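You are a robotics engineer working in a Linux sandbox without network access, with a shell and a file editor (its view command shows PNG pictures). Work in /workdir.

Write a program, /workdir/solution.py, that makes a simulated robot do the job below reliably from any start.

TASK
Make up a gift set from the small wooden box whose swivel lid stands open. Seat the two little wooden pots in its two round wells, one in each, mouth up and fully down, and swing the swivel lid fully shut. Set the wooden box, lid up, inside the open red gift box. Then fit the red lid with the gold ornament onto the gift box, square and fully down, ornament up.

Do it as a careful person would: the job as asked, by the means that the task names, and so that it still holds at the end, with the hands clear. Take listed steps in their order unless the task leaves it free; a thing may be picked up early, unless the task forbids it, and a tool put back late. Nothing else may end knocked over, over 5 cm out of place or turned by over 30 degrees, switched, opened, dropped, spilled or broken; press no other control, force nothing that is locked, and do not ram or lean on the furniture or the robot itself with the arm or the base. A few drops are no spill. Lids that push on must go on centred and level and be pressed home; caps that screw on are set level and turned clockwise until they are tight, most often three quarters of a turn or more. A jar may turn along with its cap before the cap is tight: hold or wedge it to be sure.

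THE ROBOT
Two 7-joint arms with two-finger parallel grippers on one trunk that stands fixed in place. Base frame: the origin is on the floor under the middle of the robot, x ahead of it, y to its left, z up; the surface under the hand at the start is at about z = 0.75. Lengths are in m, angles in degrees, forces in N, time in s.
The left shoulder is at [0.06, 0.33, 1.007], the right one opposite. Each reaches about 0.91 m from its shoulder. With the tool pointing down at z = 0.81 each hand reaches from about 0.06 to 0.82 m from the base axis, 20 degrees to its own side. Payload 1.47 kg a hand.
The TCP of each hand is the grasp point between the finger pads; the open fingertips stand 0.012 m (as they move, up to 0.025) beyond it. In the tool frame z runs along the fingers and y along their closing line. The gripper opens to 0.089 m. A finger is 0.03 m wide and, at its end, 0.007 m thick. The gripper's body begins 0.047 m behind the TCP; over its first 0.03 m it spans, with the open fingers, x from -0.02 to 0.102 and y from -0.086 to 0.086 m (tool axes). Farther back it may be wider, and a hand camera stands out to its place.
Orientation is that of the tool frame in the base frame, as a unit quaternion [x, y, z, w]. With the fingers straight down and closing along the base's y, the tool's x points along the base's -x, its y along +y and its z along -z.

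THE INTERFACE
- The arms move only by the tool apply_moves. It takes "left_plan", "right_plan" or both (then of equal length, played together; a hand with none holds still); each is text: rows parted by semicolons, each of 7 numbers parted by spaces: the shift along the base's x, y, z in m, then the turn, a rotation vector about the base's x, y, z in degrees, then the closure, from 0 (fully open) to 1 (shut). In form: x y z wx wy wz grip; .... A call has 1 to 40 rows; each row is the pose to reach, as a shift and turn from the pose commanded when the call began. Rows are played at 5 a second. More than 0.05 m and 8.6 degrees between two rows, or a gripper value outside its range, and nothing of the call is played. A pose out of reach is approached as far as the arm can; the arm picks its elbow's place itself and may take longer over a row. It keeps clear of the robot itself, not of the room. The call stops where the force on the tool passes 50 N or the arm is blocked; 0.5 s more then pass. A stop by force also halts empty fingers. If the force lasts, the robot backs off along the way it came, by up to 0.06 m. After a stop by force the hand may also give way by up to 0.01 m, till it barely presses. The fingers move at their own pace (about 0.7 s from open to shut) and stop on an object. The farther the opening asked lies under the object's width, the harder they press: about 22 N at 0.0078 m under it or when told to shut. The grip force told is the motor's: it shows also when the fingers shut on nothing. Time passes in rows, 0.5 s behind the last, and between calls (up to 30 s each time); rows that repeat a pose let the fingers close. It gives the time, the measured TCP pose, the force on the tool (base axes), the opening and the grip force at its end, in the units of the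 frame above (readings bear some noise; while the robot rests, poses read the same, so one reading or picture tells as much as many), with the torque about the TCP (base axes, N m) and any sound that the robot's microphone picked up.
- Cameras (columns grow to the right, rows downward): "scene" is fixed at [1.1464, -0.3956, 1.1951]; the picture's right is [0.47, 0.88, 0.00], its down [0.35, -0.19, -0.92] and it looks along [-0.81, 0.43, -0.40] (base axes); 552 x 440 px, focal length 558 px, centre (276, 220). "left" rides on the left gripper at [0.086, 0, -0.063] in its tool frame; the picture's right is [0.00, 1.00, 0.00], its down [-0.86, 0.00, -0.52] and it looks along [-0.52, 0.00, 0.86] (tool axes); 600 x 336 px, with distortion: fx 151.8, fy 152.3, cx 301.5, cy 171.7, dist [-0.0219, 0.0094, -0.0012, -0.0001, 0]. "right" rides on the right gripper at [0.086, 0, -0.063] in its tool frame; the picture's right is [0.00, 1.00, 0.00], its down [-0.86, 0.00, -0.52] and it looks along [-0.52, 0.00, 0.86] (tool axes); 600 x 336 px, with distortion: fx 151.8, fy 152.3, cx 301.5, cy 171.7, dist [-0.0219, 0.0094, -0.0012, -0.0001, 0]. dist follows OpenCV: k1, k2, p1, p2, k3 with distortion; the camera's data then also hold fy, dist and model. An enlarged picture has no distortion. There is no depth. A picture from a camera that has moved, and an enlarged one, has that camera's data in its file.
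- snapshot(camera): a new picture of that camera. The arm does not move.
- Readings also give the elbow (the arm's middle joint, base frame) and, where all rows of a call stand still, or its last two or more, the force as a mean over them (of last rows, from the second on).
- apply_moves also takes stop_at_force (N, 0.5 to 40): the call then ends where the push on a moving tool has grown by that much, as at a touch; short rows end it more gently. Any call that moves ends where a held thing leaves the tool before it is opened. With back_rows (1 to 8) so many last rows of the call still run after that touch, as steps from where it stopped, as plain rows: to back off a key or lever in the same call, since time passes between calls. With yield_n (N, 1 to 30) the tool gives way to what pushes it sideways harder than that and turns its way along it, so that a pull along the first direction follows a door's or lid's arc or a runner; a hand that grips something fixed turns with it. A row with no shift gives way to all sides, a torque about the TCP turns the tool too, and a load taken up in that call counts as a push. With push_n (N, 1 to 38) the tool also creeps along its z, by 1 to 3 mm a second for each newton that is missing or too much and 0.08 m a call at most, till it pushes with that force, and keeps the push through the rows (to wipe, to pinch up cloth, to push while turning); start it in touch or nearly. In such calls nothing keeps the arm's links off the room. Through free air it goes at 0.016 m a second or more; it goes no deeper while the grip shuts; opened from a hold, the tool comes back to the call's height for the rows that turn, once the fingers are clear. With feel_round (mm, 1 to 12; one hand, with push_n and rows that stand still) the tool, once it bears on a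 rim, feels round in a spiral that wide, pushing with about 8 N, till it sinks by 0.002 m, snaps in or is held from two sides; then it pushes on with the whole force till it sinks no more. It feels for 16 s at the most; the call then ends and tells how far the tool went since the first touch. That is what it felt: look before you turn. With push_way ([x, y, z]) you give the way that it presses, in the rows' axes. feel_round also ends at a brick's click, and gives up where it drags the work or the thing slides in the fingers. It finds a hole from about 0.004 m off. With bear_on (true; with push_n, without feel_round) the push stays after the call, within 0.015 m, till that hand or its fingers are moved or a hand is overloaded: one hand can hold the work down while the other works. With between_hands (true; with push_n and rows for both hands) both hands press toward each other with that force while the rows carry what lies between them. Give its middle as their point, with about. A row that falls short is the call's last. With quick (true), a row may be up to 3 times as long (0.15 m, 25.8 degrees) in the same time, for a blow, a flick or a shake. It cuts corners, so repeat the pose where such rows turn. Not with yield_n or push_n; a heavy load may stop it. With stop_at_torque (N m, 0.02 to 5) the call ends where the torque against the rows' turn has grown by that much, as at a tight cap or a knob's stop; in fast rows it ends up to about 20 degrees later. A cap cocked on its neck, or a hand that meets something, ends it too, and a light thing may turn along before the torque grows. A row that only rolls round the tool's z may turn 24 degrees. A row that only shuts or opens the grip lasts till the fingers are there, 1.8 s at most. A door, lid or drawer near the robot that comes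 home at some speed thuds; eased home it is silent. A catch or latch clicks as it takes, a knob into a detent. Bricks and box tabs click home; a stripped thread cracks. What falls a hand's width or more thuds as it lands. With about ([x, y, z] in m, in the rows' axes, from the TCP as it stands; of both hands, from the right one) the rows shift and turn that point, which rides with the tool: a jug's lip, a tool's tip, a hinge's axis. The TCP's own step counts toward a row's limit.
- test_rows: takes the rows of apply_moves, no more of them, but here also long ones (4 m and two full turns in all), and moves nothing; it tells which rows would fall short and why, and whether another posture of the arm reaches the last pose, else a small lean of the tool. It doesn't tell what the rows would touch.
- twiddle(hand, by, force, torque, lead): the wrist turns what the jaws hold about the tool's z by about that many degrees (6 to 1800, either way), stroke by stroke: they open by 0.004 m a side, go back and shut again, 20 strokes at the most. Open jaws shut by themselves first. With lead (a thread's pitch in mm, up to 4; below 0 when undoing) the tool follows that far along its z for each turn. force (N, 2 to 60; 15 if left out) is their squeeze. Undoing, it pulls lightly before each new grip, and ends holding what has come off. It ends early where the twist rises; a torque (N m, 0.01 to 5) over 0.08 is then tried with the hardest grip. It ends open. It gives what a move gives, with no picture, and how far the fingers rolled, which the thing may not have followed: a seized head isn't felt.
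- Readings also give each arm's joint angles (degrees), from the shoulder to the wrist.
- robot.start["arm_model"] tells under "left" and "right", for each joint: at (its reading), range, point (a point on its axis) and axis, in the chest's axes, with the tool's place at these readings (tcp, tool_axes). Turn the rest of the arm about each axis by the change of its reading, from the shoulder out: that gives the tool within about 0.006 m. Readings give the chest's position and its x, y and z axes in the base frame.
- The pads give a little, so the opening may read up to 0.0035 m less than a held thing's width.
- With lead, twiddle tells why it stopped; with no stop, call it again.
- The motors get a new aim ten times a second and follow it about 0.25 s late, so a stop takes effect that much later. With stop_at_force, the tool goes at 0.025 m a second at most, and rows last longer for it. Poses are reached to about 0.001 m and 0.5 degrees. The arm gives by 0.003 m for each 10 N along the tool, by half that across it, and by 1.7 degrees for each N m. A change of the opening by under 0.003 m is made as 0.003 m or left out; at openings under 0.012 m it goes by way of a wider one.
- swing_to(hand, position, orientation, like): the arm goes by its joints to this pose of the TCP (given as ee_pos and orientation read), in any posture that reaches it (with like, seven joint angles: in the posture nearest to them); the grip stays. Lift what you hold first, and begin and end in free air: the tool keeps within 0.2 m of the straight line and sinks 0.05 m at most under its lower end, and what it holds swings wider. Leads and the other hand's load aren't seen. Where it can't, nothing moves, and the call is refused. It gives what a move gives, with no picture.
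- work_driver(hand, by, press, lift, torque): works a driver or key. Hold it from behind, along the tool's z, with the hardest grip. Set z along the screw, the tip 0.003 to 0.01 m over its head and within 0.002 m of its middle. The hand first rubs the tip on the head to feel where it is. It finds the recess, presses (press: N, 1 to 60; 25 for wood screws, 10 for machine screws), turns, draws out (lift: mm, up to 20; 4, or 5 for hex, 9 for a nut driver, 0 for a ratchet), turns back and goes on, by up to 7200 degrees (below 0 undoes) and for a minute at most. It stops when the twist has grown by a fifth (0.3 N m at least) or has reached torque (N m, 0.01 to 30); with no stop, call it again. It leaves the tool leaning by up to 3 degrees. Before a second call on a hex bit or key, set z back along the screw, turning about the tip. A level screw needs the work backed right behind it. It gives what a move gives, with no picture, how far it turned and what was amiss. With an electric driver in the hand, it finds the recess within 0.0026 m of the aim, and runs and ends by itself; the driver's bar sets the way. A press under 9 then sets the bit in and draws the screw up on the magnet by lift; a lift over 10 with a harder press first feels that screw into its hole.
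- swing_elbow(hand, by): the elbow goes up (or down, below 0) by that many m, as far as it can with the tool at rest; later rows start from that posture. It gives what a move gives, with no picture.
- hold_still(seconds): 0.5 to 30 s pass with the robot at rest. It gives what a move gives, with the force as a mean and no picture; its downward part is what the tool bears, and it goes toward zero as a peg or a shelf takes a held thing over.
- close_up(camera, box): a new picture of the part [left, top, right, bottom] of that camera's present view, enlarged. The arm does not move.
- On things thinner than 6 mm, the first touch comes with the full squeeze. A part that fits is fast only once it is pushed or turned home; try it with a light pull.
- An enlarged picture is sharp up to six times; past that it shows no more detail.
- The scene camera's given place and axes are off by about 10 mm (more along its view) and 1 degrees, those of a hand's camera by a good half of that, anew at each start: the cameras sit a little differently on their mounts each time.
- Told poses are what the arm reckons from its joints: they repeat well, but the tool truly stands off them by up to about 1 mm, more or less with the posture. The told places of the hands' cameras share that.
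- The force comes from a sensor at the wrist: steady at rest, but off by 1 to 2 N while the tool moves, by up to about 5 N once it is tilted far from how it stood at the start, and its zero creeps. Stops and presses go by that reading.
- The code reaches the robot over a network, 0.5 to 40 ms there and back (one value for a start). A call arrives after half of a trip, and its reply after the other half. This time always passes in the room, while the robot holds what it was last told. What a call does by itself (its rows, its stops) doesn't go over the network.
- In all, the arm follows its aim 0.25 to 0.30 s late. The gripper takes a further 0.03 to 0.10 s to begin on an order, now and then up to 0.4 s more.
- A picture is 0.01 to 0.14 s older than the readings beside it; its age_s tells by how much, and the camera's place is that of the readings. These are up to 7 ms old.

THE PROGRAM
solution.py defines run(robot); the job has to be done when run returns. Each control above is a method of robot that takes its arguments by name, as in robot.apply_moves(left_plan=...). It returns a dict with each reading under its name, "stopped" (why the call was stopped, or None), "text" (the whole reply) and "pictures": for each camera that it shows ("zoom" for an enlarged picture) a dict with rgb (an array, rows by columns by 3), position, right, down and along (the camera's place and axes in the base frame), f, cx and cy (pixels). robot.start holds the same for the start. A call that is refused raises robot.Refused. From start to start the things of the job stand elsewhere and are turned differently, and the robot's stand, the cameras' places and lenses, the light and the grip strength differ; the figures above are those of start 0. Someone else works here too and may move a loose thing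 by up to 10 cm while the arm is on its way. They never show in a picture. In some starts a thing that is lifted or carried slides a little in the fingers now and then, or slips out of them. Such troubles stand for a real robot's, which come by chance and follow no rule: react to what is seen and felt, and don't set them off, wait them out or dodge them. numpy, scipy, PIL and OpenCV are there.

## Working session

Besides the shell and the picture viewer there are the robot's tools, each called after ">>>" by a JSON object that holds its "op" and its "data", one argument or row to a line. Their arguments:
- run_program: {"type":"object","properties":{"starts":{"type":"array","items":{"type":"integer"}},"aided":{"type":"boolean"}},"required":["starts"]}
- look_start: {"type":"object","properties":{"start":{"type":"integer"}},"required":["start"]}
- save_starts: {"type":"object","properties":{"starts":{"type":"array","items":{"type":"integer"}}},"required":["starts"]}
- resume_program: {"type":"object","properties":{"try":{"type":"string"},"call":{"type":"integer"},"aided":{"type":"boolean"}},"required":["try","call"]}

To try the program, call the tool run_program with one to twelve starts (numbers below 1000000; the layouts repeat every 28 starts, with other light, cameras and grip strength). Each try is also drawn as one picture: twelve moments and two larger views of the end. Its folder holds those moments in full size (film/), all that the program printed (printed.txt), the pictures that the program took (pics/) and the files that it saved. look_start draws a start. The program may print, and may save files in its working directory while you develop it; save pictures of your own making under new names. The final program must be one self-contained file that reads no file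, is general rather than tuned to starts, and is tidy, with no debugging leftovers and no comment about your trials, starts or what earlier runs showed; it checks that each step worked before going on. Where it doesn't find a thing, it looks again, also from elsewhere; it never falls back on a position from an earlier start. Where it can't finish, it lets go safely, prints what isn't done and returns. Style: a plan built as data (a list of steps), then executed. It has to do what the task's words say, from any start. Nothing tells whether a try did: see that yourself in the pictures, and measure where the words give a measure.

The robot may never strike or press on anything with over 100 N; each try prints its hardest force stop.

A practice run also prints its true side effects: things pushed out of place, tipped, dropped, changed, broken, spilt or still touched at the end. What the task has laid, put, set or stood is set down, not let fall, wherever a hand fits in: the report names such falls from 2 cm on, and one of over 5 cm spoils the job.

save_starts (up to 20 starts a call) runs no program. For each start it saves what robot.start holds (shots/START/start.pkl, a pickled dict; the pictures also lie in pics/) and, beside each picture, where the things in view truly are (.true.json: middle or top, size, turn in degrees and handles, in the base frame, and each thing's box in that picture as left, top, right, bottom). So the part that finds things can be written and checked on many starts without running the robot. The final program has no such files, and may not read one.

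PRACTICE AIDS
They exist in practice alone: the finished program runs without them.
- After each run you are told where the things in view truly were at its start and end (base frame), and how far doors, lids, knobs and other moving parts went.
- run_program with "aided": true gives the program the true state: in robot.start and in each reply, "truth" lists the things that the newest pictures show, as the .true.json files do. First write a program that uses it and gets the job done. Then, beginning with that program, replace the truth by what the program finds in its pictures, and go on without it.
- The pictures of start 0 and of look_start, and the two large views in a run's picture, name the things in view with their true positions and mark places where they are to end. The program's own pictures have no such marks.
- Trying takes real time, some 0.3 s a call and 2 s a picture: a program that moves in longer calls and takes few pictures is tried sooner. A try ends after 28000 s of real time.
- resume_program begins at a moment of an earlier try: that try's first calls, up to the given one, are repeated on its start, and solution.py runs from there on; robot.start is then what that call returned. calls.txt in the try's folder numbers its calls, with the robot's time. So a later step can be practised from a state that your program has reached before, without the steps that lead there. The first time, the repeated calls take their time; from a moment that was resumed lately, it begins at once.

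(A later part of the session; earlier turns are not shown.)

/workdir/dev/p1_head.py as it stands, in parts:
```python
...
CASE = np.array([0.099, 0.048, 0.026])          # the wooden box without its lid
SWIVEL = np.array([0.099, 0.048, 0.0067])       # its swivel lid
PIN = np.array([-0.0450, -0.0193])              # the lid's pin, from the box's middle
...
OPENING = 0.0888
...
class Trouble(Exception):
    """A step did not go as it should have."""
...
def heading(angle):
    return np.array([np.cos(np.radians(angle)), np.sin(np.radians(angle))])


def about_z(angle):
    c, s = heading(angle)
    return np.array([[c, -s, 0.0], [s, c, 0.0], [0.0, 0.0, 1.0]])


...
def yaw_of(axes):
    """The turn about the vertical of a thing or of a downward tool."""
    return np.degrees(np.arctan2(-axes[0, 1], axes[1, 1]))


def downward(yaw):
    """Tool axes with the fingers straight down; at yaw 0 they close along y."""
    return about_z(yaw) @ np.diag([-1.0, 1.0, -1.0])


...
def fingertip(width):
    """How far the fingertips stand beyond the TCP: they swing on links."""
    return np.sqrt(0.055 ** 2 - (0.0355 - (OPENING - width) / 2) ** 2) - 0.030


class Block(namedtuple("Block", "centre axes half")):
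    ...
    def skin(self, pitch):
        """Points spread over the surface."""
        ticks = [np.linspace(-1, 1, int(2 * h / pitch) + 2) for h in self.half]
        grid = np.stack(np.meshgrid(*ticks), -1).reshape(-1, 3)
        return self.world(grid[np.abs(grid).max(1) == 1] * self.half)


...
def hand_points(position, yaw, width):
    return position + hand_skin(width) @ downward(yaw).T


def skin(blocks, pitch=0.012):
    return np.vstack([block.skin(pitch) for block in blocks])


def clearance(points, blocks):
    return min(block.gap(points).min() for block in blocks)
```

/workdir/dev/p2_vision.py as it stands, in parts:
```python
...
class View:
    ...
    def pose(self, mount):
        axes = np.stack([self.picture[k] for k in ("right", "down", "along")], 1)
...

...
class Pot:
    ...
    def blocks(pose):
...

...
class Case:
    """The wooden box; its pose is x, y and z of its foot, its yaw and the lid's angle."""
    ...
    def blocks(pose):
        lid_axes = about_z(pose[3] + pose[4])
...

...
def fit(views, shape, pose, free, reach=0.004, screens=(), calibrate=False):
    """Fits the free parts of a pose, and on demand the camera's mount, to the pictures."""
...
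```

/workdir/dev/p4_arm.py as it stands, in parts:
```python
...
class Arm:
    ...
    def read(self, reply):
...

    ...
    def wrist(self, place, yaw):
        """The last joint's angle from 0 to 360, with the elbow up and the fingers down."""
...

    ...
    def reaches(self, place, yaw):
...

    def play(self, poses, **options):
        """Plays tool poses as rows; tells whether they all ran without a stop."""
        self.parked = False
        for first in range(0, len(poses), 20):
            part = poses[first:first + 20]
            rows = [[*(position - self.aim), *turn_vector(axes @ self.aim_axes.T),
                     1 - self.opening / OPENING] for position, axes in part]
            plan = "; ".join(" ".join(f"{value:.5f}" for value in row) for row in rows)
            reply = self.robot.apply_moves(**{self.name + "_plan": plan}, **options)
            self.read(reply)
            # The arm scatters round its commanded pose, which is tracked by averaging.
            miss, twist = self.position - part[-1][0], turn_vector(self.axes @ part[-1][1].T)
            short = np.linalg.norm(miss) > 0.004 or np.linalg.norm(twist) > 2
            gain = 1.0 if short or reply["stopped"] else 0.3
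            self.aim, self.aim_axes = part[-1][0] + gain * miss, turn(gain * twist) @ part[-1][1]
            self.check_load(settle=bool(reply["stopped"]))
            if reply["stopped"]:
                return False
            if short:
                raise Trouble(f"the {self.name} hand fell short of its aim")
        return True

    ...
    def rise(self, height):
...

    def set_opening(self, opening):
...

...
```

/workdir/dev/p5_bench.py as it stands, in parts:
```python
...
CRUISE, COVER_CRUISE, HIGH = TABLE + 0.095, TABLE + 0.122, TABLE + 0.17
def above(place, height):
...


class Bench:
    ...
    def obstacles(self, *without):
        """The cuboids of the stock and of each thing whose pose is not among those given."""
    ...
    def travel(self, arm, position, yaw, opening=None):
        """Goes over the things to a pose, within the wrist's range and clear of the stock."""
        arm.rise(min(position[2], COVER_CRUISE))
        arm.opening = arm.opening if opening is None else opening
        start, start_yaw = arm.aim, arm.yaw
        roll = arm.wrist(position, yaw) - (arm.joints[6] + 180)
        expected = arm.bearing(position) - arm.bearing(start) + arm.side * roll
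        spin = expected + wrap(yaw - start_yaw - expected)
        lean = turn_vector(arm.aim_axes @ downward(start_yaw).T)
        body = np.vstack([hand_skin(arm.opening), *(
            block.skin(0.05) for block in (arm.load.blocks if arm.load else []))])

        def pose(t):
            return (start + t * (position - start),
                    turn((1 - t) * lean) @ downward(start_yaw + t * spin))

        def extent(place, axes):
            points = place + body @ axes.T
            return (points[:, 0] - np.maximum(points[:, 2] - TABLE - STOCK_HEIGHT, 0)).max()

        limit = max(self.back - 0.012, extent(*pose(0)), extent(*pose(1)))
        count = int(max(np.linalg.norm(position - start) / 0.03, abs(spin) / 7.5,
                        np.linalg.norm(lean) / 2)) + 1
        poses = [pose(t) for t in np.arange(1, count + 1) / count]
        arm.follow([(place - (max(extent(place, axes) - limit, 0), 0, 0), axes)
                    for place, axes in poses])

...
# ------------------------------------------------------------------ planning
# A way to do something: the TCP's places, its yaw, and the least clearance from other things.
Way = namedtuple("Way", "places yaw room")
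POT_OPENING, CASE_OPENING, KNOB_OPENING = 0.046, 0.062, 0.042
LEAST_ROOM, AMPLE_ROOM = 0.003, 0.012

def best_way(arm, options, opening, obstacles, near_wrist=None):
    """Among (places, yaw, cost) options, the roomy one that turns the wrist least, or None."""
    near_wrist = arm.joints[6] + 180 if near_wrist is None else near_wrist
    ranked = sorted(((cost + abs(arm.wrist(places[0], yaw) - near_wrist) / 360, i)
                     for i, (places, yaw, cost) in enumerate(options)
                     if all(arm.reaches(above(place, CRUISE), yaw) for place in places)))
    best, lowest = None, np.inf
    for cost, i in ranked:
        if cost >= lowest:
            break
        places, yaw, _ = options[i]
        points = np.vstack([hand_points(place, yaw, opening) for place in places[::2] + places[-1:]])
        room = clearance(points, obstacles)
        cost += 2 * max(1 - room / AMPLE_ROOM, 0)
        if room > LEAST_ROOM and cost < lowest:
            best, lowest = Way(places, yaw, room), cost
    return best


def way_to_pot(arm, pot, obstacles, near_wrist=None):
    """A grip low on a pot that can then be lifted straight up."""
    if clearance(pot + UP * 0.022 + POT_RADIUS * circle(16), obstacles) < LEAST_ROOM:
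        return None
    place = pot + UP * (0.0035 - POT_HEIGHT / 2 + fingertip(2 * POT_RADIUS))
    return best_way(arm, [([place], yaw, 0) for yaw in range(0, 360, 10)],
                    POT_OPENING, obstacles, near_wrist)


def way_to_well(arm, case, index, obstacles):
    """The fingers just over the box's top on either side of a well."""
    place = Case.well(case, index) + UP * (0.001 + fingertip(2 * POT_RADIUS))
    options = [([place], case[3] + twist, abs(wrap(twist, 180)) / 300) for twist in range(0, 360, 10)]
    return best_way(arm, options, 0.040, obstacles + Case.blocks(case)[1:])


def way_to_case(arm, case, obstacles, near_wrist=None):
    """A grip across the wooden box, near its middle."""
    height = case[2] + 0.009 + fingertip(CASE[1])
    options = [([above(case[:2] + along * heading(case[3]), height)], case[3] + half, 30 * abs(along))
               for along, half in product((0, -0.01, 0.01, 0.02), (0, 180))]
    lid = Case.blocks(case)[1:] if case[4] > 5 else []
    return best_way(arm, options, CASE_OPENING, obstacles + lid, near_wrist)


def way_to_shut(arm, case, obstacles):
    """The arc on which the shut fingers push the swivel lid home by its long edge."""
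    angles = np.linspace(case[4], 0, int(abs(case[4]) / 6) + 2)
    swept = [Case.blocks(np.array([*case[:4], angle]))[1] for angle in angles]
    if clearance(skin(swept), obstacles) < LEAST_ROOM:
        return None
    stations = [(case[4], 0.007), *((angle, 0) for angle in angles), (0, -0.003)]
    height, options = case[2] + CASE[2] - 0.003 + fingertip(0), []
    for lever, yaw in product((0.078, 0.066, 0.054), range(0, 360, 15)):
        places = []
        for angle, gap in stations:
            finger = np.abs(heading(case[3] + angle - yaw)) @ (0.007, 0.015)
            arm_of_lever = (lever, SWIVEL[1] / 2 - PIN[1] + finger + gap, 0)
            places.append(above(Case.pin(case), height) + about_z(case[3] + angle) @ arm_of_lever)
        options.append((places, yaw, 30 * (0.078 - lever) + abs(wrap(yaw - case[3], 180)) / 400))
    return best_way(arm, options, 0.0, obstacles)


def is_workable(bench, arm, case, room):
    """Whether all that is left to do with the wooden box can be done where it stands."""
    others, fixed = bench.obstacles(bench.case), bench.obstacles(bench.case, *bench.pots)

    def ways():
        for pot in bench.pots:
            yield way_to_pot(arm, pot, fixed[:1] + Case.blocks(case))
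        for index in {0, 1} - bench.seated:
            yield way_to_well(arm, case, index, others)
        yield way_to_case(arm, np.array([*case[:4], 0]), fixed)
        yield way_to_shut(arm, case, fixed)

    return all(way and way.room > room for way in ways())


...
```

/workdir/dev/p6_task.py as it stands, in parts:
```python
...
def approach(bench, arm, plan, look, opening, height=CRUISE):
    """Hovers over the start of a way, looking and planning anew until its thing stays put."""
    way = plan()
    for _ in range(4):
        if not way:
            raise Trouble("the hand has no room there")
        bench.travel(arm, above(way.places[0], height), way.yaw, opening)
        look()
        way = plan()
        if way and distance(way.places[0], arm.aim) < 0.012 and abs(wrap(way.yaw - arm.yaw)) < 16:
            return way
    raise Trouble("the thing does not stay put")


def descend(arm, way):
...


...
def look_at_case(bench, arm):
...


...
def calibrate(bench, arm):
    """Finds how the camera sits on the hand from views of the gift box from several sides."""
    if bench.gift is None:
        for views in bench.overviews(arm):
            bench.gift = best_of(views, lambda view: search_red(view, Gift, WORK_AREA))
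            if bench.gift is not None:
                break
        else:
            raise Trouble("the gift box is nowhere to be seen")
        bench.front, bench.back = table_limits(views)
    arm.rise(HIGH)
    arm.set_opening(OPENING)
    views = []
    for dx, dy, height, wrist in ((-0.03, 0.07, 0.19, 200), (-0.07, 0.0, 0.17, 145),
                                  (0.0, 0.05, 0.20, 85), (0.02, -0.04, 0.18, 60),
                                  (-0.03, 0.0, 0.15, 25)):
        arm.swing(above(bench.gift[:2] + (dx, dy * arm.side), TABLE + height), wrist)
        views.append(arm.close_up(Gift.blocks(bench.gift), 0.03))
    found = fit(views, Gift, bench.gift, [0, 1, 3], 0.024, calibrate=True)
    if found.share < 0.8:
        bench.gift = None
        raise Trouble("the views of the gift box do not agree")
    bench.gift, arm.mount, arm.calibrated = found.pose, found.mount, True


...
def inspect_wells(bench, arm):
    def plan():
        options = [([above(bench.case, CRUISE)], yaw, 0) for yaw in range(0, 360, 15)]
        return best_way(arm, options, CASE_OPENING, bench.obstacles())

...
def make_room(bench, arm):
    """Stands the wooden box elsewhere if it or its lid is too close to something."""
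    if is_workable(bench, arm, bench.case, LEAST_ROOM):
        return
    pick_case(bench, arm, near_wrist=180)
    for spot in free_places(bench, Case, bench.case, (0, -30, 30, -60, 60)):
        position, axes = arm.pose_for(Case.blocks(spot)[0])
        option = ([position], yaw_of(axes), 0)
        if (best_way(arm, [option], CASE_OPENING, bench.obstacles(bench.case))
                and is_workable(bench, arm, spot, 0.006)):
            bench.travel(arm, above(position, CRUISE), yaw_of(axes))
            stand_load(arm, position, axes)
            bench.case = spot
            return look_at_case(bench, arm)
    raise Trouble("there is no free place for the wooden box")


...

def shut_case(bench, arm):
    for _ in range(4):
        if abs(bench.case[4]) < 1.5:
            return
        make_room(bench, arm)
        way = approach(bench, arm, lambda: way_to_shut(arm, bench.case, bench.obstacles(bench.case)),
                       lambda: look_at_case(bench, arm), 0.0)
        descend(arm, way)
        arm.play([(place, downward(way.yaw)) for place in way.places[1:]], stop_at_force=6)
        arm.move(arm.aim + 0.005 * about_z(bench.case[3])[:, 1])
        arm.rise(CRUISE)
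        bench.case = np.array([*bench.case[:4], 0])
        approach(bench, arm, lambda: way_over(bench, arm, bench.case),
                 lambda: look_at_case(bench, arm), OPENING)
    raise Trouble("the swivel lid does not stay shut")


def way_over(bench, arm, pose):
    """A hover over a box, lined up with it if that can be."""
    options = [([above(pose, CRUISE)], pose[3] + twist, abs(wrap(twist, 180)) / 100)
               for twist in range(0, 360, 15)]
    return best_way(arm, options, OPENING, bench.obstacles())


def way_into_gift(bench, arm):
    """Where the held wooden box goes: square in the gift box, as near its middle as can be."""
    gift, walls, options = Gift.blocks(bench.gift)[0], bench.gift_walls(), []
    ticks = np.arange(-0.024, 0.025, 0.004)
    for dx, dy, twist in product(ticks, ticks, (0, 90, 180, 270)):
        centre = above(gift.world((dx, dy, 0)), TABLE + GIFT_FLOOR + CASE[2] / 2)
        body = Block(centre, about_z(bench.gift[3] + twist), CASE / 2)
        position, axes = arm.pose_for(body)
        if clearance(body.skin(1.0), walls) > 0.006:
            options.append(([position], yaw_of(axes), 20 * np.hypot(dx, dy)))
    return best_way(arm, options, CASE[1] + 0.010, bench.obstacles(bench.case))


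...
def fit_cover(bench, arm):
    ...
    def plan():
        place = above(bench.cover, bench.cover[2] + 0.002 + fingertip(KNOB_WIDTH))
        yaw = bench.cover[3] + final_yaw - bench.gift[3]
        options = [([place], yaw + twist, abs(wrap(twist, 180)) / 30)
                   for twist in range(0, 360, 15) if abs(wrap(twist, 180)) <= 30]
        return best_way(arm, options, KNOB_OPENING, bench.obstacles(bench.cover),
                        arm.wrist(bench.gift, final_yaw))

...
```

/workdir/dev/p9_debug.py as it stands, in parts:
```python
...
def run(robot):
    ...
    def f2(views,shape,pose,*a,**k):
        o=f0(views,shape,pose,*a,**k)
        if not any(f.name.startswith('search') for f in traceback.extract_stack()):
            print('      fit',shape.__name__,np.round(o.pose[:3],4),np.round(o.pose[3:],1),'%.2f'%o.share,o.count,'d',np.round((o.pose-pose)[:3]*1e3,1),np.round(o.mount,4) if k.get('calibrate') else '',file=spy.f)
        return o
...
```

```bash
cd /workdir; python3 - <<'EOF'
import re
def sub(f,a,b,n=1):
    s=open(f).read(); assert a in s,(f,a); open(f,'w').write(s.replace(a,b) if n==0 else s.replace(a,b,n))
def between(f,a,b,new):
    s=open(f).read(); i=s.index(a); j=s.index(b,i); open(f,'w').write(s[:i]+new+s[j:])
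open('dev/ed.py','w').write('''def sub(f,a,b,n=1):
    f='/workdir/dev/'+F[f]; s=open(f).read(); assert a in s,(f,a); open(f,'w').write(s.replace(a,b) if n==0 else s.replace(a,b,n))
def between(f,a,b,new):
    f='/workdir/dev/'+F[f]; s=open(f).read(); i=s.index(a); j=s.index(b,i) if b else len(s); open(f,'w').write(s[:i]+new+s[j:])
F={1:'p1_head.py',2:'p2_vision.py',3:'p3_search.py',4:'p4_arm.py',5:'p5_bench.py',6:'p6_task.py',7:'p7_plan.py',9:'p9_debug.py'}
''')
import sys; sys.path.insert(0,'dev')
from ed import *
between(5,'# A way to do something','POT_OPENING, CASE','''class Way(namedtuple("Way", "stations room")):
    """A way to do something: the TCP's places and yaws, and its least clearance from things."""

    @property
    def place(self):
        return self.stations[0][0]

    @property
    def yaw(self):
        return self.stations[0][1]


''')
between(5,'def best_way','def way_to_pot','''def best_way(arm, options, opening, obstacles, near_wrist=None):
    """Among (stations, cost) options, a roomy one that turns the wrist little, or None."""
    near_wrist = arm.joints[6] + 180 if near_wrist is None else near_wrist
    ranked = sorted((cost + abs(arm.wrist(*stations[0]) - near_wrist) / 360, i)
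                    for i, (stations, cost) in enumerate(options)
                    if all(arm.reaches(above(place, CRUISE), yaw) for place, yaw in stations))
    best, lowest = None, np.inf
    for cost, i in ranked:
        if cost >= lowest:
            break
        stations = options[i][0]
        room = clearance(np.vstack([hand_points(*station, opening) for station in stations]), obstacles)
        cost += 2 * max(1 - room / AMPLE_ROOM, 0)
        if room > LEAST_ROOM and cost < lowest:
            best, lowest = Way(stations, room), cost
    return best


''')
sub(5,'[([place], yaw, 0) for yaw in range(0, 360, 10)]','[([(place, yaw)], 0) for yaw in range(0, 360, 10)]')
sub(5,'([place], case[3] + twist, abs','([(place, case[3] + twist)], abs')
sub(5,'([above(case[:2] + along * heading(case[3]), height)], case[3] + half, 30','([(above(case[:2] + along * heading(case[3]), height), case[3] + half)], 30')
between(5,'def way_to_shut','def is_workable','''def way_to_shut(arm, case, obstacles):
    """A grip across the swivel lid, just over the box's top, and its arc to past the stop."""
    angles = np.linspace(case[4], -5, int(abs(case[4]) / 7) + 3)
    swept = [Case.blocks(np.array([*case[:4], angle]))[1] for angle in angles]
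    if clearance(skin(swept), obstacles) < LEAST_ROOM:
        return None
    pin = above(Case.pin(case), case[2] + CASE[2] + 0.0018 + fingertip(SWIVEL[1]))
    options = [([(pin + about_z(yaw) @ (lever, -PIN[1], 0), yaw + half) for yaw in case[3] + angles],
                30 * abs(lever - 0.035)) for lever, half in product((0.035, 0.025, 0.05), (0, 180))]
    return best_way(arm, options, CASE_OPENING, obstacles)


''')
sub(6,'way.places[0]','way.place',0)
sub(6,'[([above(bench.case, CRUISE)], yaw, 0) for','[([(above(bench.case, CRUISE), yaw)], 0) for')
sub(6,'([above(pose, CRUISE)], pose[3] + twist, abs','([(above(pose, CRUISE), pose[3] + twist)], abs')
sub(6,'option = ([position], yaw_of(axes), 0)','option = ([(position, yaw_of(axes))], 0)')
sub(6,'(([position], yaw_of(axes), 20','(([(position, yaw_of(axes))], 20')
sub(6,'([place], yaw + twist, abs','([(place, yaw + twist)], abs')
between(6,'def shut_case','def way_over','''def shut_case(bench, arm):
    for _ in range(4):
        if abs(bench.case[4]) < 1.5:
            return
        make_room(bench, arm)
        way = approach(bench, arm, lambda: way_to_shut(arm, bench.case, bench.obstacles(bench.case)),
                       lambda: look_at_case(bench, arm), CASE_OPENING)
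        descend(arm, way)
        arm.pinch("swivel lid", SWIVEL[1])
        # The box would turn along with its lid if it were not pressed onto the table.
        arm.play([(place, downward(yaw)) for place, yaw in way.stations[:1] * 3 + way.stations], push_n=5)
        arm.set_opening(CASE_OPENING)
        arm.rise(CRUISE)
        arm.set_opening(OPENING)
        bench.case = np.array([*bench.case[:4], 0])
        look_at_case(bench, arm)
    raise Trouble("the swivel lid does not stay shut")


''')
sub(6,'''    found = fit(views, Gift, bench.gift, [0, 1, 3], 0.024, calibrate=True)
''','''    found = max((fit(views, Gift, bench.gift + (0, 0, 0, quarter, 0, 0), [0, 1, 3], 0.024,
                     calibrate=True) for quarter in (0, 90)), key=merit)
''')
sub(4,'''range(0, len(poses), 20):
            part = poses[first:first + 20]''','''range(0, len(poses), 24):
            part = poses[first:first + 24]''')
sub(4,'gain = 1.0 if short or reply["stopped"] else 0.3','gain = 1.0 if short or reply["stopped"] or np.linalg.norm(miss) > 0.0013 else 0.3')
sub(5,'abs(spin) / 7.5','abs(spin) / 7.2')
# compact debug trace
sub(9,"if not any(f.name.startswith('search') for f in traceback.extract_stack()):","if not any(f.name.startswith(('search','is_seated')) for f in traceback.extract_stack()) and (shape is not Pot or o.share>.6):")
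EOF
dev/build.sh debug
```

```text
1436 solution.py
```

>>> {"op": "run_program", "data": {
  "starts": [0,1,2,3,4,5],
  "aided": true
}}

```text
start 0: the program crashed; ended at 132 s after 87 calls; force stops 0; side effects: none; picture: runs/014_start0/film.png
truly, at the start (base frame, m): wooden pot middle [0.471, -0.08, 0.758], turned 67.0 degrees; pin end well top [0.557, -0.254, 0.752], turned 66.0 degrees; wooden pot middle [0.593, -0.143, 0.758], turned 8.0 degrees; free end well top [0.575, -0.212, 0.752], turned 66.0 degrees; swivel lid middle [0.523, -0.306, 0.78], turned to 120.0 degrees (shut 0.0, open 135.0); filled wooden box middle [0.566, -0.233, 0.763], turned 66.0 degrees; red gift box top [0.62, -0.02, 0.753], turned 90.0 degrees; red gift box lid middle [0.651, 0.239, 0.777], turned 45.0 degrees; red gift box middle [0.62, -0.02, 0.77], turned 90.0 degrees; wrapped parcel middle [0.813, 0.092, 0.801], turned 89.0 degrees; wrapped parcel middle [0.81, -0.015, 0.801], turned 91.0 degrees; wrapped parcel middle [0.811, 0.09, 0.767], turned 89.0 degrees; wrapped parcel middle [0.806, -0.131, 0.834], turned 92.0 degrees; wrapped parcel middle [0.81, -0.017, 0.767], turned 90.0 degrees; wrapped parcel middle [0.806, -0.13, 0.801], turned 92.0 degrees
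truly, at the end (base frame, m): wooden pot middle [0.554, -0.254, 0.761], turned 6.0 degrees; pin end well top [0.555, -0.254, 0.752], turned 64.0 degrees; wooden pot middle [0.573, -0.212, 0.761], turned 117.0 degrees; free end well top [0.575, -0.213, 0.752], turned 64.0 degrees; swivel lid middle [0.519, -0.304, 0.78], turned to 119.9 degrees (shut 0.0, open 135.0); filled wooden box middle [0.565, -0.233, 0.763], turned 64.0 degrees; red gift box top [0.62, -0.02, 0.753], turned 90.0 degrees; red gift box lid middle [0.651, 0.239, 0.777], turned 45.0 degrees; wrapped parcel middle [0.813, -0.338, 0.801], turned 92.0 degrees; wrapped parcel middle [0.811, -0.338, 0.767], turned 93.0 degrees; wrapped parcel middle [0.815, -0.338, 0.834], turned 93.0 degrees; wrapped parcel middle [0.81, -0.234, 0.834], turned 92.0 degrees; wrapped parcel middle [0.816, -0.337, 0.868], turned 93.0 degrees; red gift box middle [0.62, -0.02, 0.77], turned 90.0 degrees; wrapped parcel middle [0.806, -0.13, 0.801], turned 92.0 degrees; wrapped parcel middle [0.806, -0.131, 0.834], turned 92.0 degrees
truly, parts that move: swivel lid turns from 0 (shut) to 135 (open) degrees: 120 at the start, 119.9 to 120 on the way, 119.9 at the end; swivel lid turns from 0 (shut) to 135 (open) degrees: 120 at the start, 120 to 120 on the way, 120 at the end; swivel lid turns from 0 (shut) to 135 (open) degrees: 0 at the start, 0 to 0 on the way, 0 at the end; swivel lid turns from 0 (shut) to 135 (open) degrees: 119.9 at the start, 119.9 to 119.9 on the way, 119.9 at the end
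seat a pot in the well by the pin: the wooden box has been moved
cpu 25
Traceback (most recent call last):
  File "solution.py", line 1434, in run
    try: _run(spy)
         ~~~~^^^^^
  File "solution.py", line 1391, in run
    while remaining and carry_out(bench, remaining[0]):
                        ~~~~~~~~~^^^^^^^^^^^^^^^^^^^^^
  File "solution.py", line 1371, in carry_out
    step.action(bench, arm, *step.arguments)
    ~~~~~~~~~~~^^^^^^^^^^^^^^^^^^^^^^^^^^^^^
  File "solution.py", line 1206, in shut_case
    arm.pinch("swivel lid", SWIVEL[1])
    ^^^^^^^^^
AttributeError: 'Arm' object has no attribute 'pinch'

start 1: the program crashed; ended at 112 s after 75 calls; force stops 0; side effects: none; picture: runs/014_start1/film.png
truly, at the start (base frame, m): wooden pot middle [0.512, -0.313, 0.758], turned -160.0 degrees; pin end well top [0.49, -0.234, 0.752], turned 149.0 degrees; wooden pot middle [0.592, -0.335, 0.758], turned -48.0 degrees; free end well top [0.451, -0.21, 0.752], turned 149.0 degrees; swivel lid middle [0.537, -0.274, 0.78], turned to 120.0 degrees (shut 0.0, open 135.0); filled wooden box middle [0.47, -0.222, 0.763], turned 149.0 degrees; red gift box top [0.62, 0.03, 0.753], turned 90.0 degrees; red gift box lid middle [0.547, 0.37, 0.777], turned -122.0 degrees; red gift box middle [0.62, 0.03, 0.77], turned 90.0 degrees; cut sheet of wrapping foil middle [0.53, -0.75, 0.75], its own corners [[0.624, -0.825, 0.751], [0.616, -0.665, 0.751], [0.436, -0.675, 0.75], [0.445, -0.834, 0.75]], 100% lying open; wrapped parcel middle [0.816, -0.287, 0.868], turned 93.0 degrees; wrapped parcel middle [0.815, -0.288, 0.834], turned 93.0 degrees
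truly, at the end (base frame, m): wooden pot middle [0.514, -0.223, 0.761], turned -7.0 degrees; pin end well top [0.513, -0.222, 0.752], turned 179.0 degrees; wooden pot middle [0.468, -0.221, 0.761], turned -152.0 degrees; free end well top [0.467, -0.221, 0.752], turned 179.0 degrees; swivel lid middle [0.574, -0.233, 0.78], turned to 120.0 degrees (shut 0.0, open 135.0); filled wooden box middle [0.49, -0.222, 0.763], turned 179.0 degrees; red gift box top [0.62, 0.03, 0.753], turned 90.0 degrees; red gift box lid middle [0.547, 0.37, 0.777], turned -122.0 degrees; wrapped parcel middle [0.809, -0.183, 0.801], turned 91.0 degrees; wrapped parcel middle [0.807, -0.183, 0.767], turned 92.0 degrees; wrapped parcel middle [0.81, -0.184, 0.834], turned 92.0 degrees; wrapped parcel middle [0.813, -0.288, 0.801], turned 92.0 degrees; wrapped parcel middle [0.811, -0.288, 0.767], turned 93.0 degrees; wrapped parcel middle [0.815, -0.288, 0.834], turned 93.0 degrees; red gift box middle [0.62, 0.03, 0.77], turned 90.0 degrees; wrapped parcel middle [0.816, -0.287, 0.868], turned 93.0 degrees
truly, parts that move: swivel lid turns from 0 (shut) to 135 (open) degrees: 120 at the start, 120 to 120 on the way, 120 at the end; swivel lid turns from 0 (shut) to 135 (open) degrees: 120 at the start, 120 to 120 on the way, 120 at the end; swivel lid turns from 0 (shut) to 135 (open) degrees: 0 at the start, 0 to 0 on the way, 0 at the end
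cpu 13
Traceback (most recent call last):
  File "solution.py", line 1434, in run
    try: _run(spy)
         ~~~~^^^^^
  File "solution.py", line 1391, in run
    while remaining and carry_out(bench, remaining[0]):
                        ~~~~~~~~~^^^^^^^^^^^^^^^^^^^^^
  File "solution.py", line 1371, in carry_out
    step.action(bench, arm, *step.arguments)
    ~~~~~~~~~~~^^^^^^^^^^^^^^^^^^^^^^^^^^^^^
  File "solution.py", line 1206, in shut_case
    arm.pinch("swivel lid", SWIVEL[1])
    ^^^^^^^^^
AttributeError: 'Arm' object has no attribute 'pinch'

start 2: the program ran to its end; ended at 263 s after 139 calls; force stops 0; side effects: none; picture: runs/014_start2/film.png
truly, at the start (base frame, m): wooden pot middle [0.499, -0.38, 0.758], turned -105.0 degrees; pin end well top [0.618, -0.225, 0.752], turned 55.0 degrees; wooden pot middle [0.655, -0.33, 0.758], turned 6.0 degrees; free end well top [0.644, -0.188, 0.752], turned 55.0 degrees; swivel lid middle [0.574, -0.269, 0.78], turned to 120.0 degrees (shut 0.0, open 135.0); filled wooden box middle [0.631, -0.207, 0.763], turned 55.0 degrees; red gift box top [0.62, 0.03, 0.753], turned 90.0 degrees; red gift box lid middle [0.538, 0.288, 0.777], turned -174.0 degrees; red gift box middle [0.62, 0.03, 0.77], turned 90.0 degrees; wrapped parcel middle [0.806, -0.081, 0.834], turned 92.0 degrees; wrapped parcel middle [0.81, 0.035, 0.801], turned 91.0 degrees; wrapped parcel middle [0.806, -0.08, 0.801], turned 92.0 degrees; wrapped parcel middle [0.813, 0.142, 0.801], turned 89.0 degrees; wrapped parcel middle [0.81, 0.033, 0.767], turned 90.0 degrees; wrapped parcel middle [0.804, -0.079, 0.767], turned 93.0 degrees; wrapped parcel middle [0.811, 0.14, 0.767], turned 89.0 degrees
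truly, at the end (base frame, m): wooden pot middle [0.586, -0.19, 0.758], turned 105.0 degrees; pin end well top [0.628, -0.231, 0.752], turned 43.0 degrees; wooden pot middle [0.662, -0.269, 0.758], turned -11.0 degrees; free end well top [0.661, -0.2, 0.752], turned 43.0 degrees; swivel lid middle [0.576, -0.265, 0.78], turned to 119.8 degrees (shut 0.0, open 135.0); filled wooden box middle [0.645, -0.216, 0.763], turned 43.0 degrees; red gift box top [0.62, 0.03, 0.753], turned 90.0 degrees; red gift box lid middle [0.538, 0.288, 0.777], turned -174.0 degrees; cut sheet of wrapping foil middle [0.53, -0.75, 0.75], its own corners [[0.624, -0.825, 0.751], [0.616, -0.665, 0.751], [0.436, -0.675, 0.75], [0.445, -0.834, 0.75]], 100% lying open
truly, parts that move: swivel lid turns from 0 (shut) to 135 (open) degrees: 120 at the start, 119.8 to 120 on the way, 119.8 at the end; swivel lid turns from 0 (shut) to 135 (open) degrees: 120 at the start, 120 to 120 on the way, 120 at the end; swivel lid turns from 0 (shut) to 135 (open) degrees: 0 at the start, 0 to 0 on the way, 0 at the end; swivel lid turns from 0 (shut) to 135 (open) degrees: 119.9 at the start, 119.9 to 119.9 on the way, 119.9 at the end; swivel lid turns from 0 (shut) to 135 (open) degrees: 120 at the start, 120 to 120 on the way, 120 at the end; swivel lid turns from 0 (shut) to 135 (open) degrees: 119.9 at the start, 119.9 to 119.9 on the way, 119.9 at the end; swivel lid turns from 0 (shut) to 135 (open) degrees: 119.8 at the start, 119.8 to 119.8 on the way, 119.8 at the end
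seat a pot in the well by the pin: the pot is not to be made out between the fingers
seat a pot in the well by the pin: the pot is not to be made out between the fingers
seat a pot in the well by the pin: the pot is not to be made out between the fingers
seat a pot in the well by the pin: the pot is not to be made out between the fingers
seat a pot in the well by the pin: the pot is not to be made out between the fingers
Not done: seat a pot in the well by the pin; seat a pot in the other well; swing the swivel lid shut; set the wooden box in the gift box; calibrate the left camera; find the red lid; fit the red lid on the gift box
cpu 75

start 3: the program ran to its end; ended at 372 s after 156 calls; force stops 0; side effects: none; picture: runs/014_start3/film.png
truly, at the start (base frame, m): wooden pot middle [0.557, -0.217, 0.758], turned 87.0 degrees; pin end well top [0.658, -0.198, 0.752], turned -51.0 degrees; wooden pot middle [0.447, 0.125, 0.758], turned 27.0 degrees; free end well top [0.686, -0.234, 0.752], turned -51.0 degrees; swivel lid middle [0.628, -0.144, 0.78], turned to 120.0 degrees (shut 0.0, open 135.0); filled wooden box middle [0.672, -0.216, 0.763], turned -51.0 degrees; red gift box top [0.62, 0.08, 0.753], turned 90.0 degrees; red gift box lid middle [0.523, 0.308, 0.777], turned -85.0 degrees; red gift box middle [0.62, 0.08, 0.77], turned 90.0 degrees; wrapped parcel middle [0.816, -0.237, 0.868], turned 93.0 degrees; wrapped parcel middle [0.809, -0.134, 0.834], turned 92.0 degrees; wrapped parcel middle [0.815, -0.238, 0.834], turned 93.0 degrees
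truly, at the end (base frame, m): wooden pot middle [0.634, -0.217, 0.765], turned 128.0 degrees; pin end well top [0.638, -0.218, 0.752], turned -51.0 degrees; wooden pot middle [0.483, 0.054, 0.758], turned 18.0 degrees; free end well top [0.666, -0.254, 0.752], turned -51.0 degrees; swivel lid middle [0.607, -0.164, 0.78], turned to 120.0 degrees (shut 0.0, open 135.0); filled wooden box middle [0.652, -0.236, 0.763], turned -51.0 degrees; red gift box top [0.62, 0.08, 0.753], turned 90.0 degrees; red gift box lid middle [0.523, 0.308, 0.777], turned -85.0 degrees; cut sheet of wrapping foil middle [0.53, -0.7, 0.75], its own corners [[0.624, -0.775, 0.751], [0.616, -0.615, 0.751], [0.436, -0.625, 0.75], [0.445, -0.784, 0.75]], 100% lying open
truly, parts that move: swivel lid turns from 0 (shut) to 135 (open) degrees: 120 at the start, 120 to 120 on the way, 120 at the end; swivel lid turns from 0 (shut) to 135 (open) degrees: 120 at the start, 120 to 120 on the way, 120 at the end; swivel lid turns from 0 (shut) to 135 (open) degrees: 0 at the start, 0 to 0 on the way, 0 at the end; swivel lid turns from 0 (shut) to 135 (open) degrees: -0 at the start, -0 to -0 on the way, -0 at the end; swivel lid turns from 0 (shut) to 135 (open) degrees: 0 at the start, 0 to 0 on the way, 0 at the end
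seat a pot in the well by the pin: the pot does not stand mouth up in its well
seat a pot in the well by the pin: the gift box, the wooden box or a pot is nowhere to be seen
seat a pot in the well by the pin: the gift box, the wooden box or a pot is nowhere to be seen
seat a pot in the well by the pin: the gift box, the wooden box or a pot is nowhere to be seen
seat a pot in the well by the pin: the fingers did not close on the pot
Not done: seat a pot in the well by the pin; seat a pot in the other well; swing the swivel lid shut; set the wooden box in the gift box; calibrate the left camera; find the red lid; fit the red lid on the gift box
cpu 190

start 4: the program crashed; ended at 159 s after 101 calls; force stops 0; side effects: none; picture: runs/014_start4/film.png
truly, at the start (base frame, m): wooden pot middle [0.591, -0.366, 0.758], turned 20.0 degrees; pin end well top [0.631, -0.176, 0.752], turned -96.0 degrees; wooden pot middle [0.454, -0.099, 0.758], turned 176.0 degrees; free end well top [0.627, -0.221, 0.752], turned -96.0 degrees; swivel lid middle [0.648, -0.116, 0.78], turned to 120.0 degrees (shut 0.0, open 135.0); filled wooden box middle [0.629, -0.199, 0.763], turned -96.0 degrees; red gift box top [0.57, 0.03, 0.753], turned 90.0 degrees; red gift box lid middle [0.537, 0.375, 0.777], turned -112.0 degrees; red gift box middle [0.57, 0.03, 0.77], turned 90.0 degrees; wrapped parcel middle [0.763, 0.142, 0.801], turned 89.0 degrees; wrapped parcel middle [0.766, -0.287, 0.868], turned 93.0 degrees; wrapped parcel middle [0.76, 0.035, 0.801], turned 91.0 degrees; wrapped parcel middle [0.765, -0.288, 0.834], turned 93.0 degrees; wrapped parcel middle [0.761, 0.14, 0.767], turned 89.0 degrees; wrapped parcel middle [0.763, -0.288, 0.801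], turned 92.0 degrees; wrapped parcel middle [0.76, 0.033, 0.767], turned 90.0 degrees
truly, at the end (base frame, m): wooden pot middle [0.588, -0.221, 0.761], turned -169.0 degrees; pin end well top [0.588, -0.223, 0.752], turned -107.0 degrees; wooden pot middle [0.575, -0.268, 0.761], turned 97.0 degrees; free end well top [0.575, -0.267, 0.752], turned -107.0 degrees; swivel lid middle [0.616, -0.168, 0.78], turned to 119.7 degrees (shut 0.0, open 135.0); filled wooden box middle [0.581, -0.245, 0.763], turned -107.0 degrees; red gift box top [0.57, 0.03, 0.753], turned 90.0 degrees; red gift box lid middle [0.537, 0.375, 0.777], turned -112.0 degrees; wrapped parcel middle [0.759, -0.183, 0.801], turned 91.0 degrees; wrapped parcel middle [0.757, -0.183, 0.767], turned 92.0 degrees; wrapped parcel middle [0.76, -0.184, 0.834], turned 92.0 degrees; wrapped parcel middle [0.756, -0.08, 0.801], turned 92.0 degrees; wrapped parcel middle [0.754, -0.079, 0.767], turned 93.0 degrees; wrapped parcel middle [0.756, -0.081, 0.834], turned 92.0 degrees; wrapped parcel middle [0.763, -0.288, 0.801], turned 92.0 degrees; wrapped parcel middle [0.761, -0.288, 0.767], turned 93.0 degrees
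truly, parts that move: swivel lid turns from 0 (shut) to 135 (open) degrees: 120 at the start, 119.7 to 120 on the way, 119.7 at the end; swivel lid turns from 0 (shut) to 135 (open) degrees: 120 at the start, 120 to 120 on the way, 120 at the end; swivel lid turns from 0 (shut) to 135 (open) degrees: 0 at the start, 0 to 0 on the way, 0 at the end; swivel lid turns from 0 (shut) to 135 (open) degrees: 119.7 at the start, 119.7 to 119.7 on the way, 119.7 at the end
seat a pot in the other well: the pot is not to be made out between the fingers
cpu 26
Traceback (most recent call last):
  File "solution.py", line 1434, in run
    try: _run(spy)
         ~~~~^^^^^
  File "solution.py", line 1391, in run
    while remaining and carry_out(bench, remaining[0]):
                        ~~~~~~~~~^^^^^^^^^^^^^^^^^^^^^
  File "solution.py", line 1371, in carry_out
    step.action(bench, arm, *step.arguments)
    ~~~~~~~~~~~^^^^^^^^^^^^^^^^^^^^^^^^^^^^^
  File "solution.py", line 1206, in shut_case
    arm.pinch("swivel lid", SWIVEL[1])
    ^^^^^^^^^
AttributeError: 'Arm' object has no attribute 'pinch'

start 5: the program crashed; ended at 185 s after 96 calls; force stops 0; side effects: none; picture: runs/014_start5/film.png
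truly, at the start (base frame, m): wooden pot middle [0.53, -0.279, 0.758], turned 114.0 degrees; pin end well top [0.677, -0.206, 0.752], turned -74.0 degrees; wooden pot middle [0.619, -0.366, 0.758], turned -7.0 degrees; free end well top [0.689, -0.25, 0.752], turned -74.0 degrees; swivel lid middle [0.669, -0.145, 0.78], turned to 120.0 degrees (shut 0.0, open 135.0); filled wooden box middle [0.683, -0.228, 0.763], turned -74.0 degrees; red gift box top [0.62, 0.03, 0.753], turned 90.0 degrees; red gift box lid middle [0.666, 0.224, 0.777], turned -178.0 degrees; wrapped parcel middle [0.816, -0.288, 0.868], turned 93.0 degrees; red gift box middle [0.62, 0.03, 0.77], turned 90.0 degrees; wrapped parcel middle [0.815, -0.288, 0.834], turned 93.0 degrees; wrapped parcel middle [0.813, -0.288, 0.801], turned 92.0 degrees
truly, at the end (base frame, m): wooden pot middle [0.648, -0.216, 0.765], turned 140.0 degrees; pin end well top [0.646, -0.213, 0.752], turned -43.0 degrees; wooden pot middle [0.68, -0.243, 0.761], turned 3.0 degrees; free end well top [0.68, -0.244, 0.752], turned -43.0 degrees; swivel lid middle [0.609, -0.163, 0.78], turned to 120.0 degrees (shut 0.0, open 135.0); filled wooden box middle [0.663, -0.228, 0.763], turned -43.0 degrees; red gift box top [0.62, 0.03, 0.753], turned 90.0 degrees; red gift box lid middle [0.666, 0.224, 0.777], turned -178.0 degrees; wrapped parcel middle [0.809, -0.183, 0.801], turned 91.0 degrees; wrapped parcel middle [0.807, -0.184, 0.767], turned 92.0 degrees; wrapped parcel middle [0.809, -0.184, 0.834], turned 92.0 degrees; red gift box middle [0.62, 0.03, 0.77], turned 90.0 degrees; wrapped parcel middle [0.805, -0.08, 0.801], turned 92.0 degrees; wrapped parcel middle [0.806, -0.081, 0.834], turned 92.0 degrees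; wrapped parcel middle [0.804, -0.079, 0.767], turned 93.0 degrees; wrapped parcel middle [0.813, -0.288, 0.801], turned 92.0 degrees
truly, parts that move: swivel lid turns from 0 (shut) to 135 (open) degrees: 120 at the start, 120 to 120 on the way, 120 at the end; swivel lid turns from 0 (shut) to 135 (open) degrees: 120 at the start, 120 to 120 on the way, 120 at the end; swivel lid turns from 0 (shut) to 135 (open) degrees: 0 at the start, 0 to 0 on the way, 0 at the end; swivel lid turns from 0 (shut) to 135 (open) degrees: 120 at the start, 120 to 120 on the way, 120 at the end; swivel lid turns from 0 (shut) to 135 (open) degrees: 0 at the start, 0 to 0 on the way, 0 at the end; swivel lid turns from 0 (shut) to 135 (open) degrees: -0 at the start, -0 to -0 on the way, -0 at the end
seat a pot in the well by the pin: the pot does not stand mouth up in its well
cpu 64
Traceback (most recent call last):
  File "solution.py", line 1434, in run
    try: _run(spy)
         ~~~~^^^^^
  File "solution.py", line 1391, in run
    while remaining and carry_out(bench, remaining[0]):
                        ~~~~~~~~~^^^^^^^^^^^^^^^^^^^^^
  File "solution.py", line 1371, in carry_out
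    step.action(bench, arm, *step.arguments)
    ~~~~~~~~~~~^^^^^^^^^^^^^^^^^^^^^^^^^^^^^
  File "solution.py", line 1206, in shut_case
    arm.pinch("swivel lid", SWIVEL[1])
    ^^^^^^^^^
AttributeError: 'Arm' object has no attribute 'pinch'
```

```bash
cd /workdir; cat > dev/tr.sh <<'EOF'
#!/bin/bash
# tr.sh RUN FROM TO : compact trace
awk -v a=$2 -v b=$3 '/^[0-9]/{n=$1} n>=a&&n<=b' /workdir/runs/$1/trace.txt | grep -v 'overviews>' | sed -E 's/ j3\/7 [-0-9.]+ [-0-9.]+//; s/None//g; s/>(set_opening|move|close_up)//; s/ rel $//; s/ +/ /g; s/the force on the tool changed.*/FORCE/; s/\[\] //' | cut -c1-170
EOF
chmod +x dev/tr.sh; dev/tr.sh 014_start2 26 62; echo; dev/tr.sh 014_start3 40 62
```

```text
26 41.7 seat_pot>pick_pot>approach>travel [0.499, -0.3796, 0.8453] yaw -120.0 w 0.0461
27 close_up seat_pot>pick_pot>approach>look_at_pot
 fit Pot [ 0.4979 -0.3795 0.7585] 1.00 48 d [-0.5 -0.6 0. ] 
 fit Mouth [ 0.498 -0.3793 0.7585] 1.00 32 d [0.1 0.2 0. ] 
28 45.8 seat_pot>pick_pot>descend>feel [0.4983, -0.3797, 0.7782] yaw -120.0 w 0.0461
29 47.0 seat_pot>pick_pot>grip [0.4983, -0.3797, 0.7783] yaw -120.0 w 0.0317
30 48.8 seat_pot>pick_pot>rise [0.498, -0.3796, 0.8451] yaw -120.0 w 0.0317
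31 50.7 seat_pot>approach>travel [0.6181, -0.225, 0.8454] yaw -105.4 w 0.032
32 close_up seat_pot>approach>sight_pot_and_well
 T wooden pot (0.619, -0.225, 0.829) -92.0 1 rel [ 0.3 0.9 16.4]
33 51.8 put_aside>travel [0.5778, -0.1857, 0.8452] yaw -105.4 w 0.032
34 52.6 put_aside>stand_load [0.5781, -0.1856, 0.8451] yaw -105.4 w 0.032
35 56.2 put_aside>stand_load>feel [0.5778, -0.1852, 0.7859] yaw -105.4 w 0.032
36 58.8 put_aside>stand_load>feel [0.5781, -0.185, 0.7749] yaw -105.4 w 0.032 stopped in row 10 (right hand): FORCE
37 59.8 put_aside>stand_load>feel>check_load [0.5781, -0.185, 0.7749] yaw -105.4 w 0.032
38 61.0 put_aside>stand_load>release [0.5781, -0.1849, 0.7748] yaw -105.4 w 0.0428
39 62.5 put_aside>stand_load>rise [0.5784, -0.1849, 0.8455] yaw -105.4 w 0.0428
 T wooden pot (0.579, -0.185, 0.758) -92.0 0 
 T swivel lid (0.576, -0.269, 0.78) 119.9
 T filled wooden box (0.636, -0.21, 0.763) 51.0 0 
53 99.0 seat_pot>pick_pot>approach>travel [0.6537, -0.3316, 0.8446] yaw -90.2 w 0.0455
54 close_up seat_pot>pick_pot>approach>look_at_pot
 fit Pot [ 0.6541 -0.3293 0.7585] 1.00 48 d [0.4 0.8 0. ] 
 fit Mouth [ 0.6541 -0.3291 0.7585] 1.00 32 d [-0. 0.2 0. ] 
55 99.8 seat_pot>pick_pot>descend [0.6541, -0.3287, 0.8447] yaw -90.2 w 0.0455
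56 103.8 seat_pot>pick_pot>descend>feel [0.6541, -0.3283, 0.7779] yaw -90.2 w 0.0455
57 105.2 seat_pot>pick_pot>grip [0.6541, -0.3284, 0.7779] yaw -90.2 w 0.0328
58 107.0 seat_pot>pick_pot>rise [0.6539, -0.3291, 0.8452] yaw -90.2 w 0.0328
59 108.5 seat_pot>approach>travel [0.6213, -0.2276, 0.8454] yaw -108.0 w 0.0328
60 close_up seat_pot>approach>sight_pot_and_well
 T wooden pot (0.622, -0.229, 0.827) -12.0 1 rel [-1.1 1. 18.4]
61 109.6 put_aside>travel [0.6618, -0.2674, 0.8454] yaw -107.8 w 0.0328
62 110.4 put_aside>stand_load [0.6612, -0.2679, 0.8453] yaw -107.8 w 0.0328

46 75.3 find_wooden_things>inspect_wells>approach>travel [0.6711, -0.2156, 0.8459] yaw -14.9 w 0.0619
47 close_up find_wooden_things>inspect_wells>approach>look_at_case>look
 fit Case [ 0.6723 -0.216 0.75 ] [308.8 120. ] 0.91 264 d [ 1.1 -1.2 0. ] 
48 close_up find_wooden_things>inspect_wells>note_seated
 fit Case [ 0.6723 -0.2159 0.75 ] [308.8 119.9] 0.92 208 d [-0. 0. 0.] 
56 102.9 find_wooden_things>inspect_wells>approach>travel [0.6739, -0.2175, 0.8452] yaw -90.4 w 0.0619
57 close_up find_wooden_things>inspect_wells>approach>look_at_case>look
 fit Case [ 0.672 -0.2159 0.75 ] [309.1 119.9] 0.96 285 d [-1. 0.7 0. ] 
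58 close_up find_wooden_things>inspect_wells>note_seated
 fit Case [ 0.6719 -0.2158 0.75 ] [309.1 119.9] 0.96 236 d [-0.2 0.1 0. ] 
```

```bash
cd /workdir; dev/tr.sh 014_start5 44 60; grep -h "T wooden pot.*rel \[" runs/014_start*/trace.txt | sed -E 's/ +/ /g; s/None//' | head -40
```

```text
44 76.9 seat_pot>pick_pot>rise [0.5301, -0.279, 0.8453] yaw 150.0 w 0.0327
45 78.5 seat_pot>approach>travel [0.6467, -0.2125, 0.8444] yaw 156.9 w 0.0327
46 close_up seat_pot>approach>sight_pot_and_well
 T wooden pot (0.647, -0.213, 0.825) 121.0 1 rel [ 0.4 0.3 19.4]
 fit Pot [ 0.6467 -0.2122 0.8265] 0.70 23 d [0. 0.1 1.9] 
 fit Pot [ 0.6467 -0.2122 0.8265] 0.66 21 d [ 5.6 -2.3 1.9] 
 fit Pot [ 0.6467 -0.2122 0.8265] 0.70 23 d [ 5.5 -2.3 6.9] 
 fit Case [ 0.6625 -0.2279 0.75 ] [316.8 120.8] 0.97 191 d [-0.4 0.2 0. ] 
47 80.7 seat_pot>feel [0.6464, -0.2121, 0.8135] yaw 166.7 w 0.0327
48 close_up seat_pot>sight_pot_and_well
 T wooden pot (0.647, -0.212, 0.794) 131.0 1 rel [ 0.5 -0.3 19.5]
 fit Pot [ 0.6465 -0.2121 0.7952] 0.67 22 d [ 0.1 -0.3 -0.4] 
 fit Pot [ 0.6465 -0.2121 0.7952] 0.67 22 d [ 6. -1.7 4.6] 
 fit Case [ 0.663 -0.2287 0.75 ] [316.9 119.7] 0.89 184 d [ 0.4 -0.8 0. ] 
49 82.7 seat_pot>feel [0.6461, -0.213, 0.8021] yaw 166.7 w 0.0327
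50 83.9 seat_pot>release [0.6461, -0.213, 0.8021] yaw 166.7 w 0.04
51 85.0 seat_pot>rise [0.6458, -0.2131, 0.8453] yaw 166.7 w 0.0397
52 close_up seat_pot>note_seated
 T wooden pot (0.648, -0.216, 0.765) 140.0 30 
 fit Case [ 0.6628 -0.2283 0.75 ] [316.6 119.5] 0.85 215 d [-0.2 0.4 0. ] 
 T wooden pot (0.558, -0.251, 0.825) 43.0 0  rel [ 1. 0.4 19.6]
 T wooden pot (0.559, -0.249, 0.794) 43.0 0  rel [ 1.4 -0.1 19.7]
 T wooden pot (0.555, -0.252, 0.825) 2.0 0  rel [ 0.5 0.4 19.7]
 T wooden pot (0.556, -0.256, 0.794) 2.0 0  rel [ 0.2 -0.1 20. ]
 T wooden pot (0.554, -0.257, 0.794) 2.0 0  rel [ 0.2 -0.3 19.7]
 T wooden pot (0.575, -0.212, 0.826) 109.0 1  rel [ 0.9 0.3 19. ]
 T wooden pot (0.573, -0.211, 0.794) 109.0 1  rel [ 0.9 -0.2 19.4]
 T wooden pot (0.576, -0.211, 0.794) 109.0 1  rel [ 1.2 0.5 19.6]
 T wooden pot (0.514, -0.22, 0.826) -9.0 1  rel [ 2.3 -0.2 19.3]
 T wooden pot (0.513, -0.222, 0.794) -9.0 1  rel [ 1.9 0.4 19.2]
 T wooden pot (0.516, -0.221, 0.794) -9.0 1  rel [ 2.6 -0.1 19.2]
 T wooden pot (0.512, -0.222, 0.794) -9.0 1  rel [ 2.2 0.2 19.1]
 T wooden pot (0.468, -0.221, 0.826) -152.0 0  rel [ 1.6 0.5 18.8]
 T wooden pot (0.468, -0.221, 0.794) -152.0 0  rel [ 1.5 -0.2 19.4]
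 T wooden pot (0.619, -0.225, 0.829) -92.0 1  rel [ 0.3 0.9 16.4]
 T wooden pot (0.622, -0.229, 0.827) -12.0 1  rel [-1.1 1. 18.4]
 T wooden pot (0.621, -0.226, 0.826) -142.0 2  rel [-0.3 1.5 19.1]
 T wooden pot (0.624, -0.227, 0.826) 149.0 2  rel [ 0.6 1.2 18.3]
 T wooden pot (0.626, -0.23, 0.826) 105.0 1  rel [-0.1 1. 18.9]
 T wooden pot (0.656, -0.196, 0.825) 136.0 2  rel [ 0.6 -0.3 19.7]
 T wooden pot (0.659, -0.198, 0.794) 136.0 1  rel [ 0. 0.2 19.5]
 T wooden pot (0.586, -0.222, 0.826) 158.0 2  rel [ 1.5 -0.5 18.6]
 T wooden pot (0.589, -0.219, 0.794) 159.0 2  rel [ 0.7 -0.3 19. ]
 T wooden pot (0.587, -0.225, 0.795) 159.0 2  rel [ 0.9 -0.6 18.5]
 T wooden pot (0.572, -0.266, 0.826) 30.0 1  rel [ 1.5 -0.9 19.7]
 T wooden pot (0.576, -0.267, 0.826) 92.0 1  rel [ 0.5 -0.7 18.7]
 T wooden pot (0.579, -0.255, 0.795) 91.0 0  rel [ 1. -0.4 18.7]
 T wooden pot (0.577, -0.262, 0.795) 91.0 0  rel [ 1.5 -0.4 18.5]
 T wooden pot (0.647, -0.213, 0.825) 121.0 1  rel [ 0.4 0.3 19.4]
 T wooden pot (0.647, -0.212, 0.794) 131.0 1  rel [ 0.5 -0.3 19.5]
 T wooden pot (0.679, -0.243, 0.827) 1.0 2  rel [ 1.6 0.3 18.5]
 T wooden pot (0.679, -0.243, 0.794) 1.0 2  rel [ 2.1 0.4 18.9]
```

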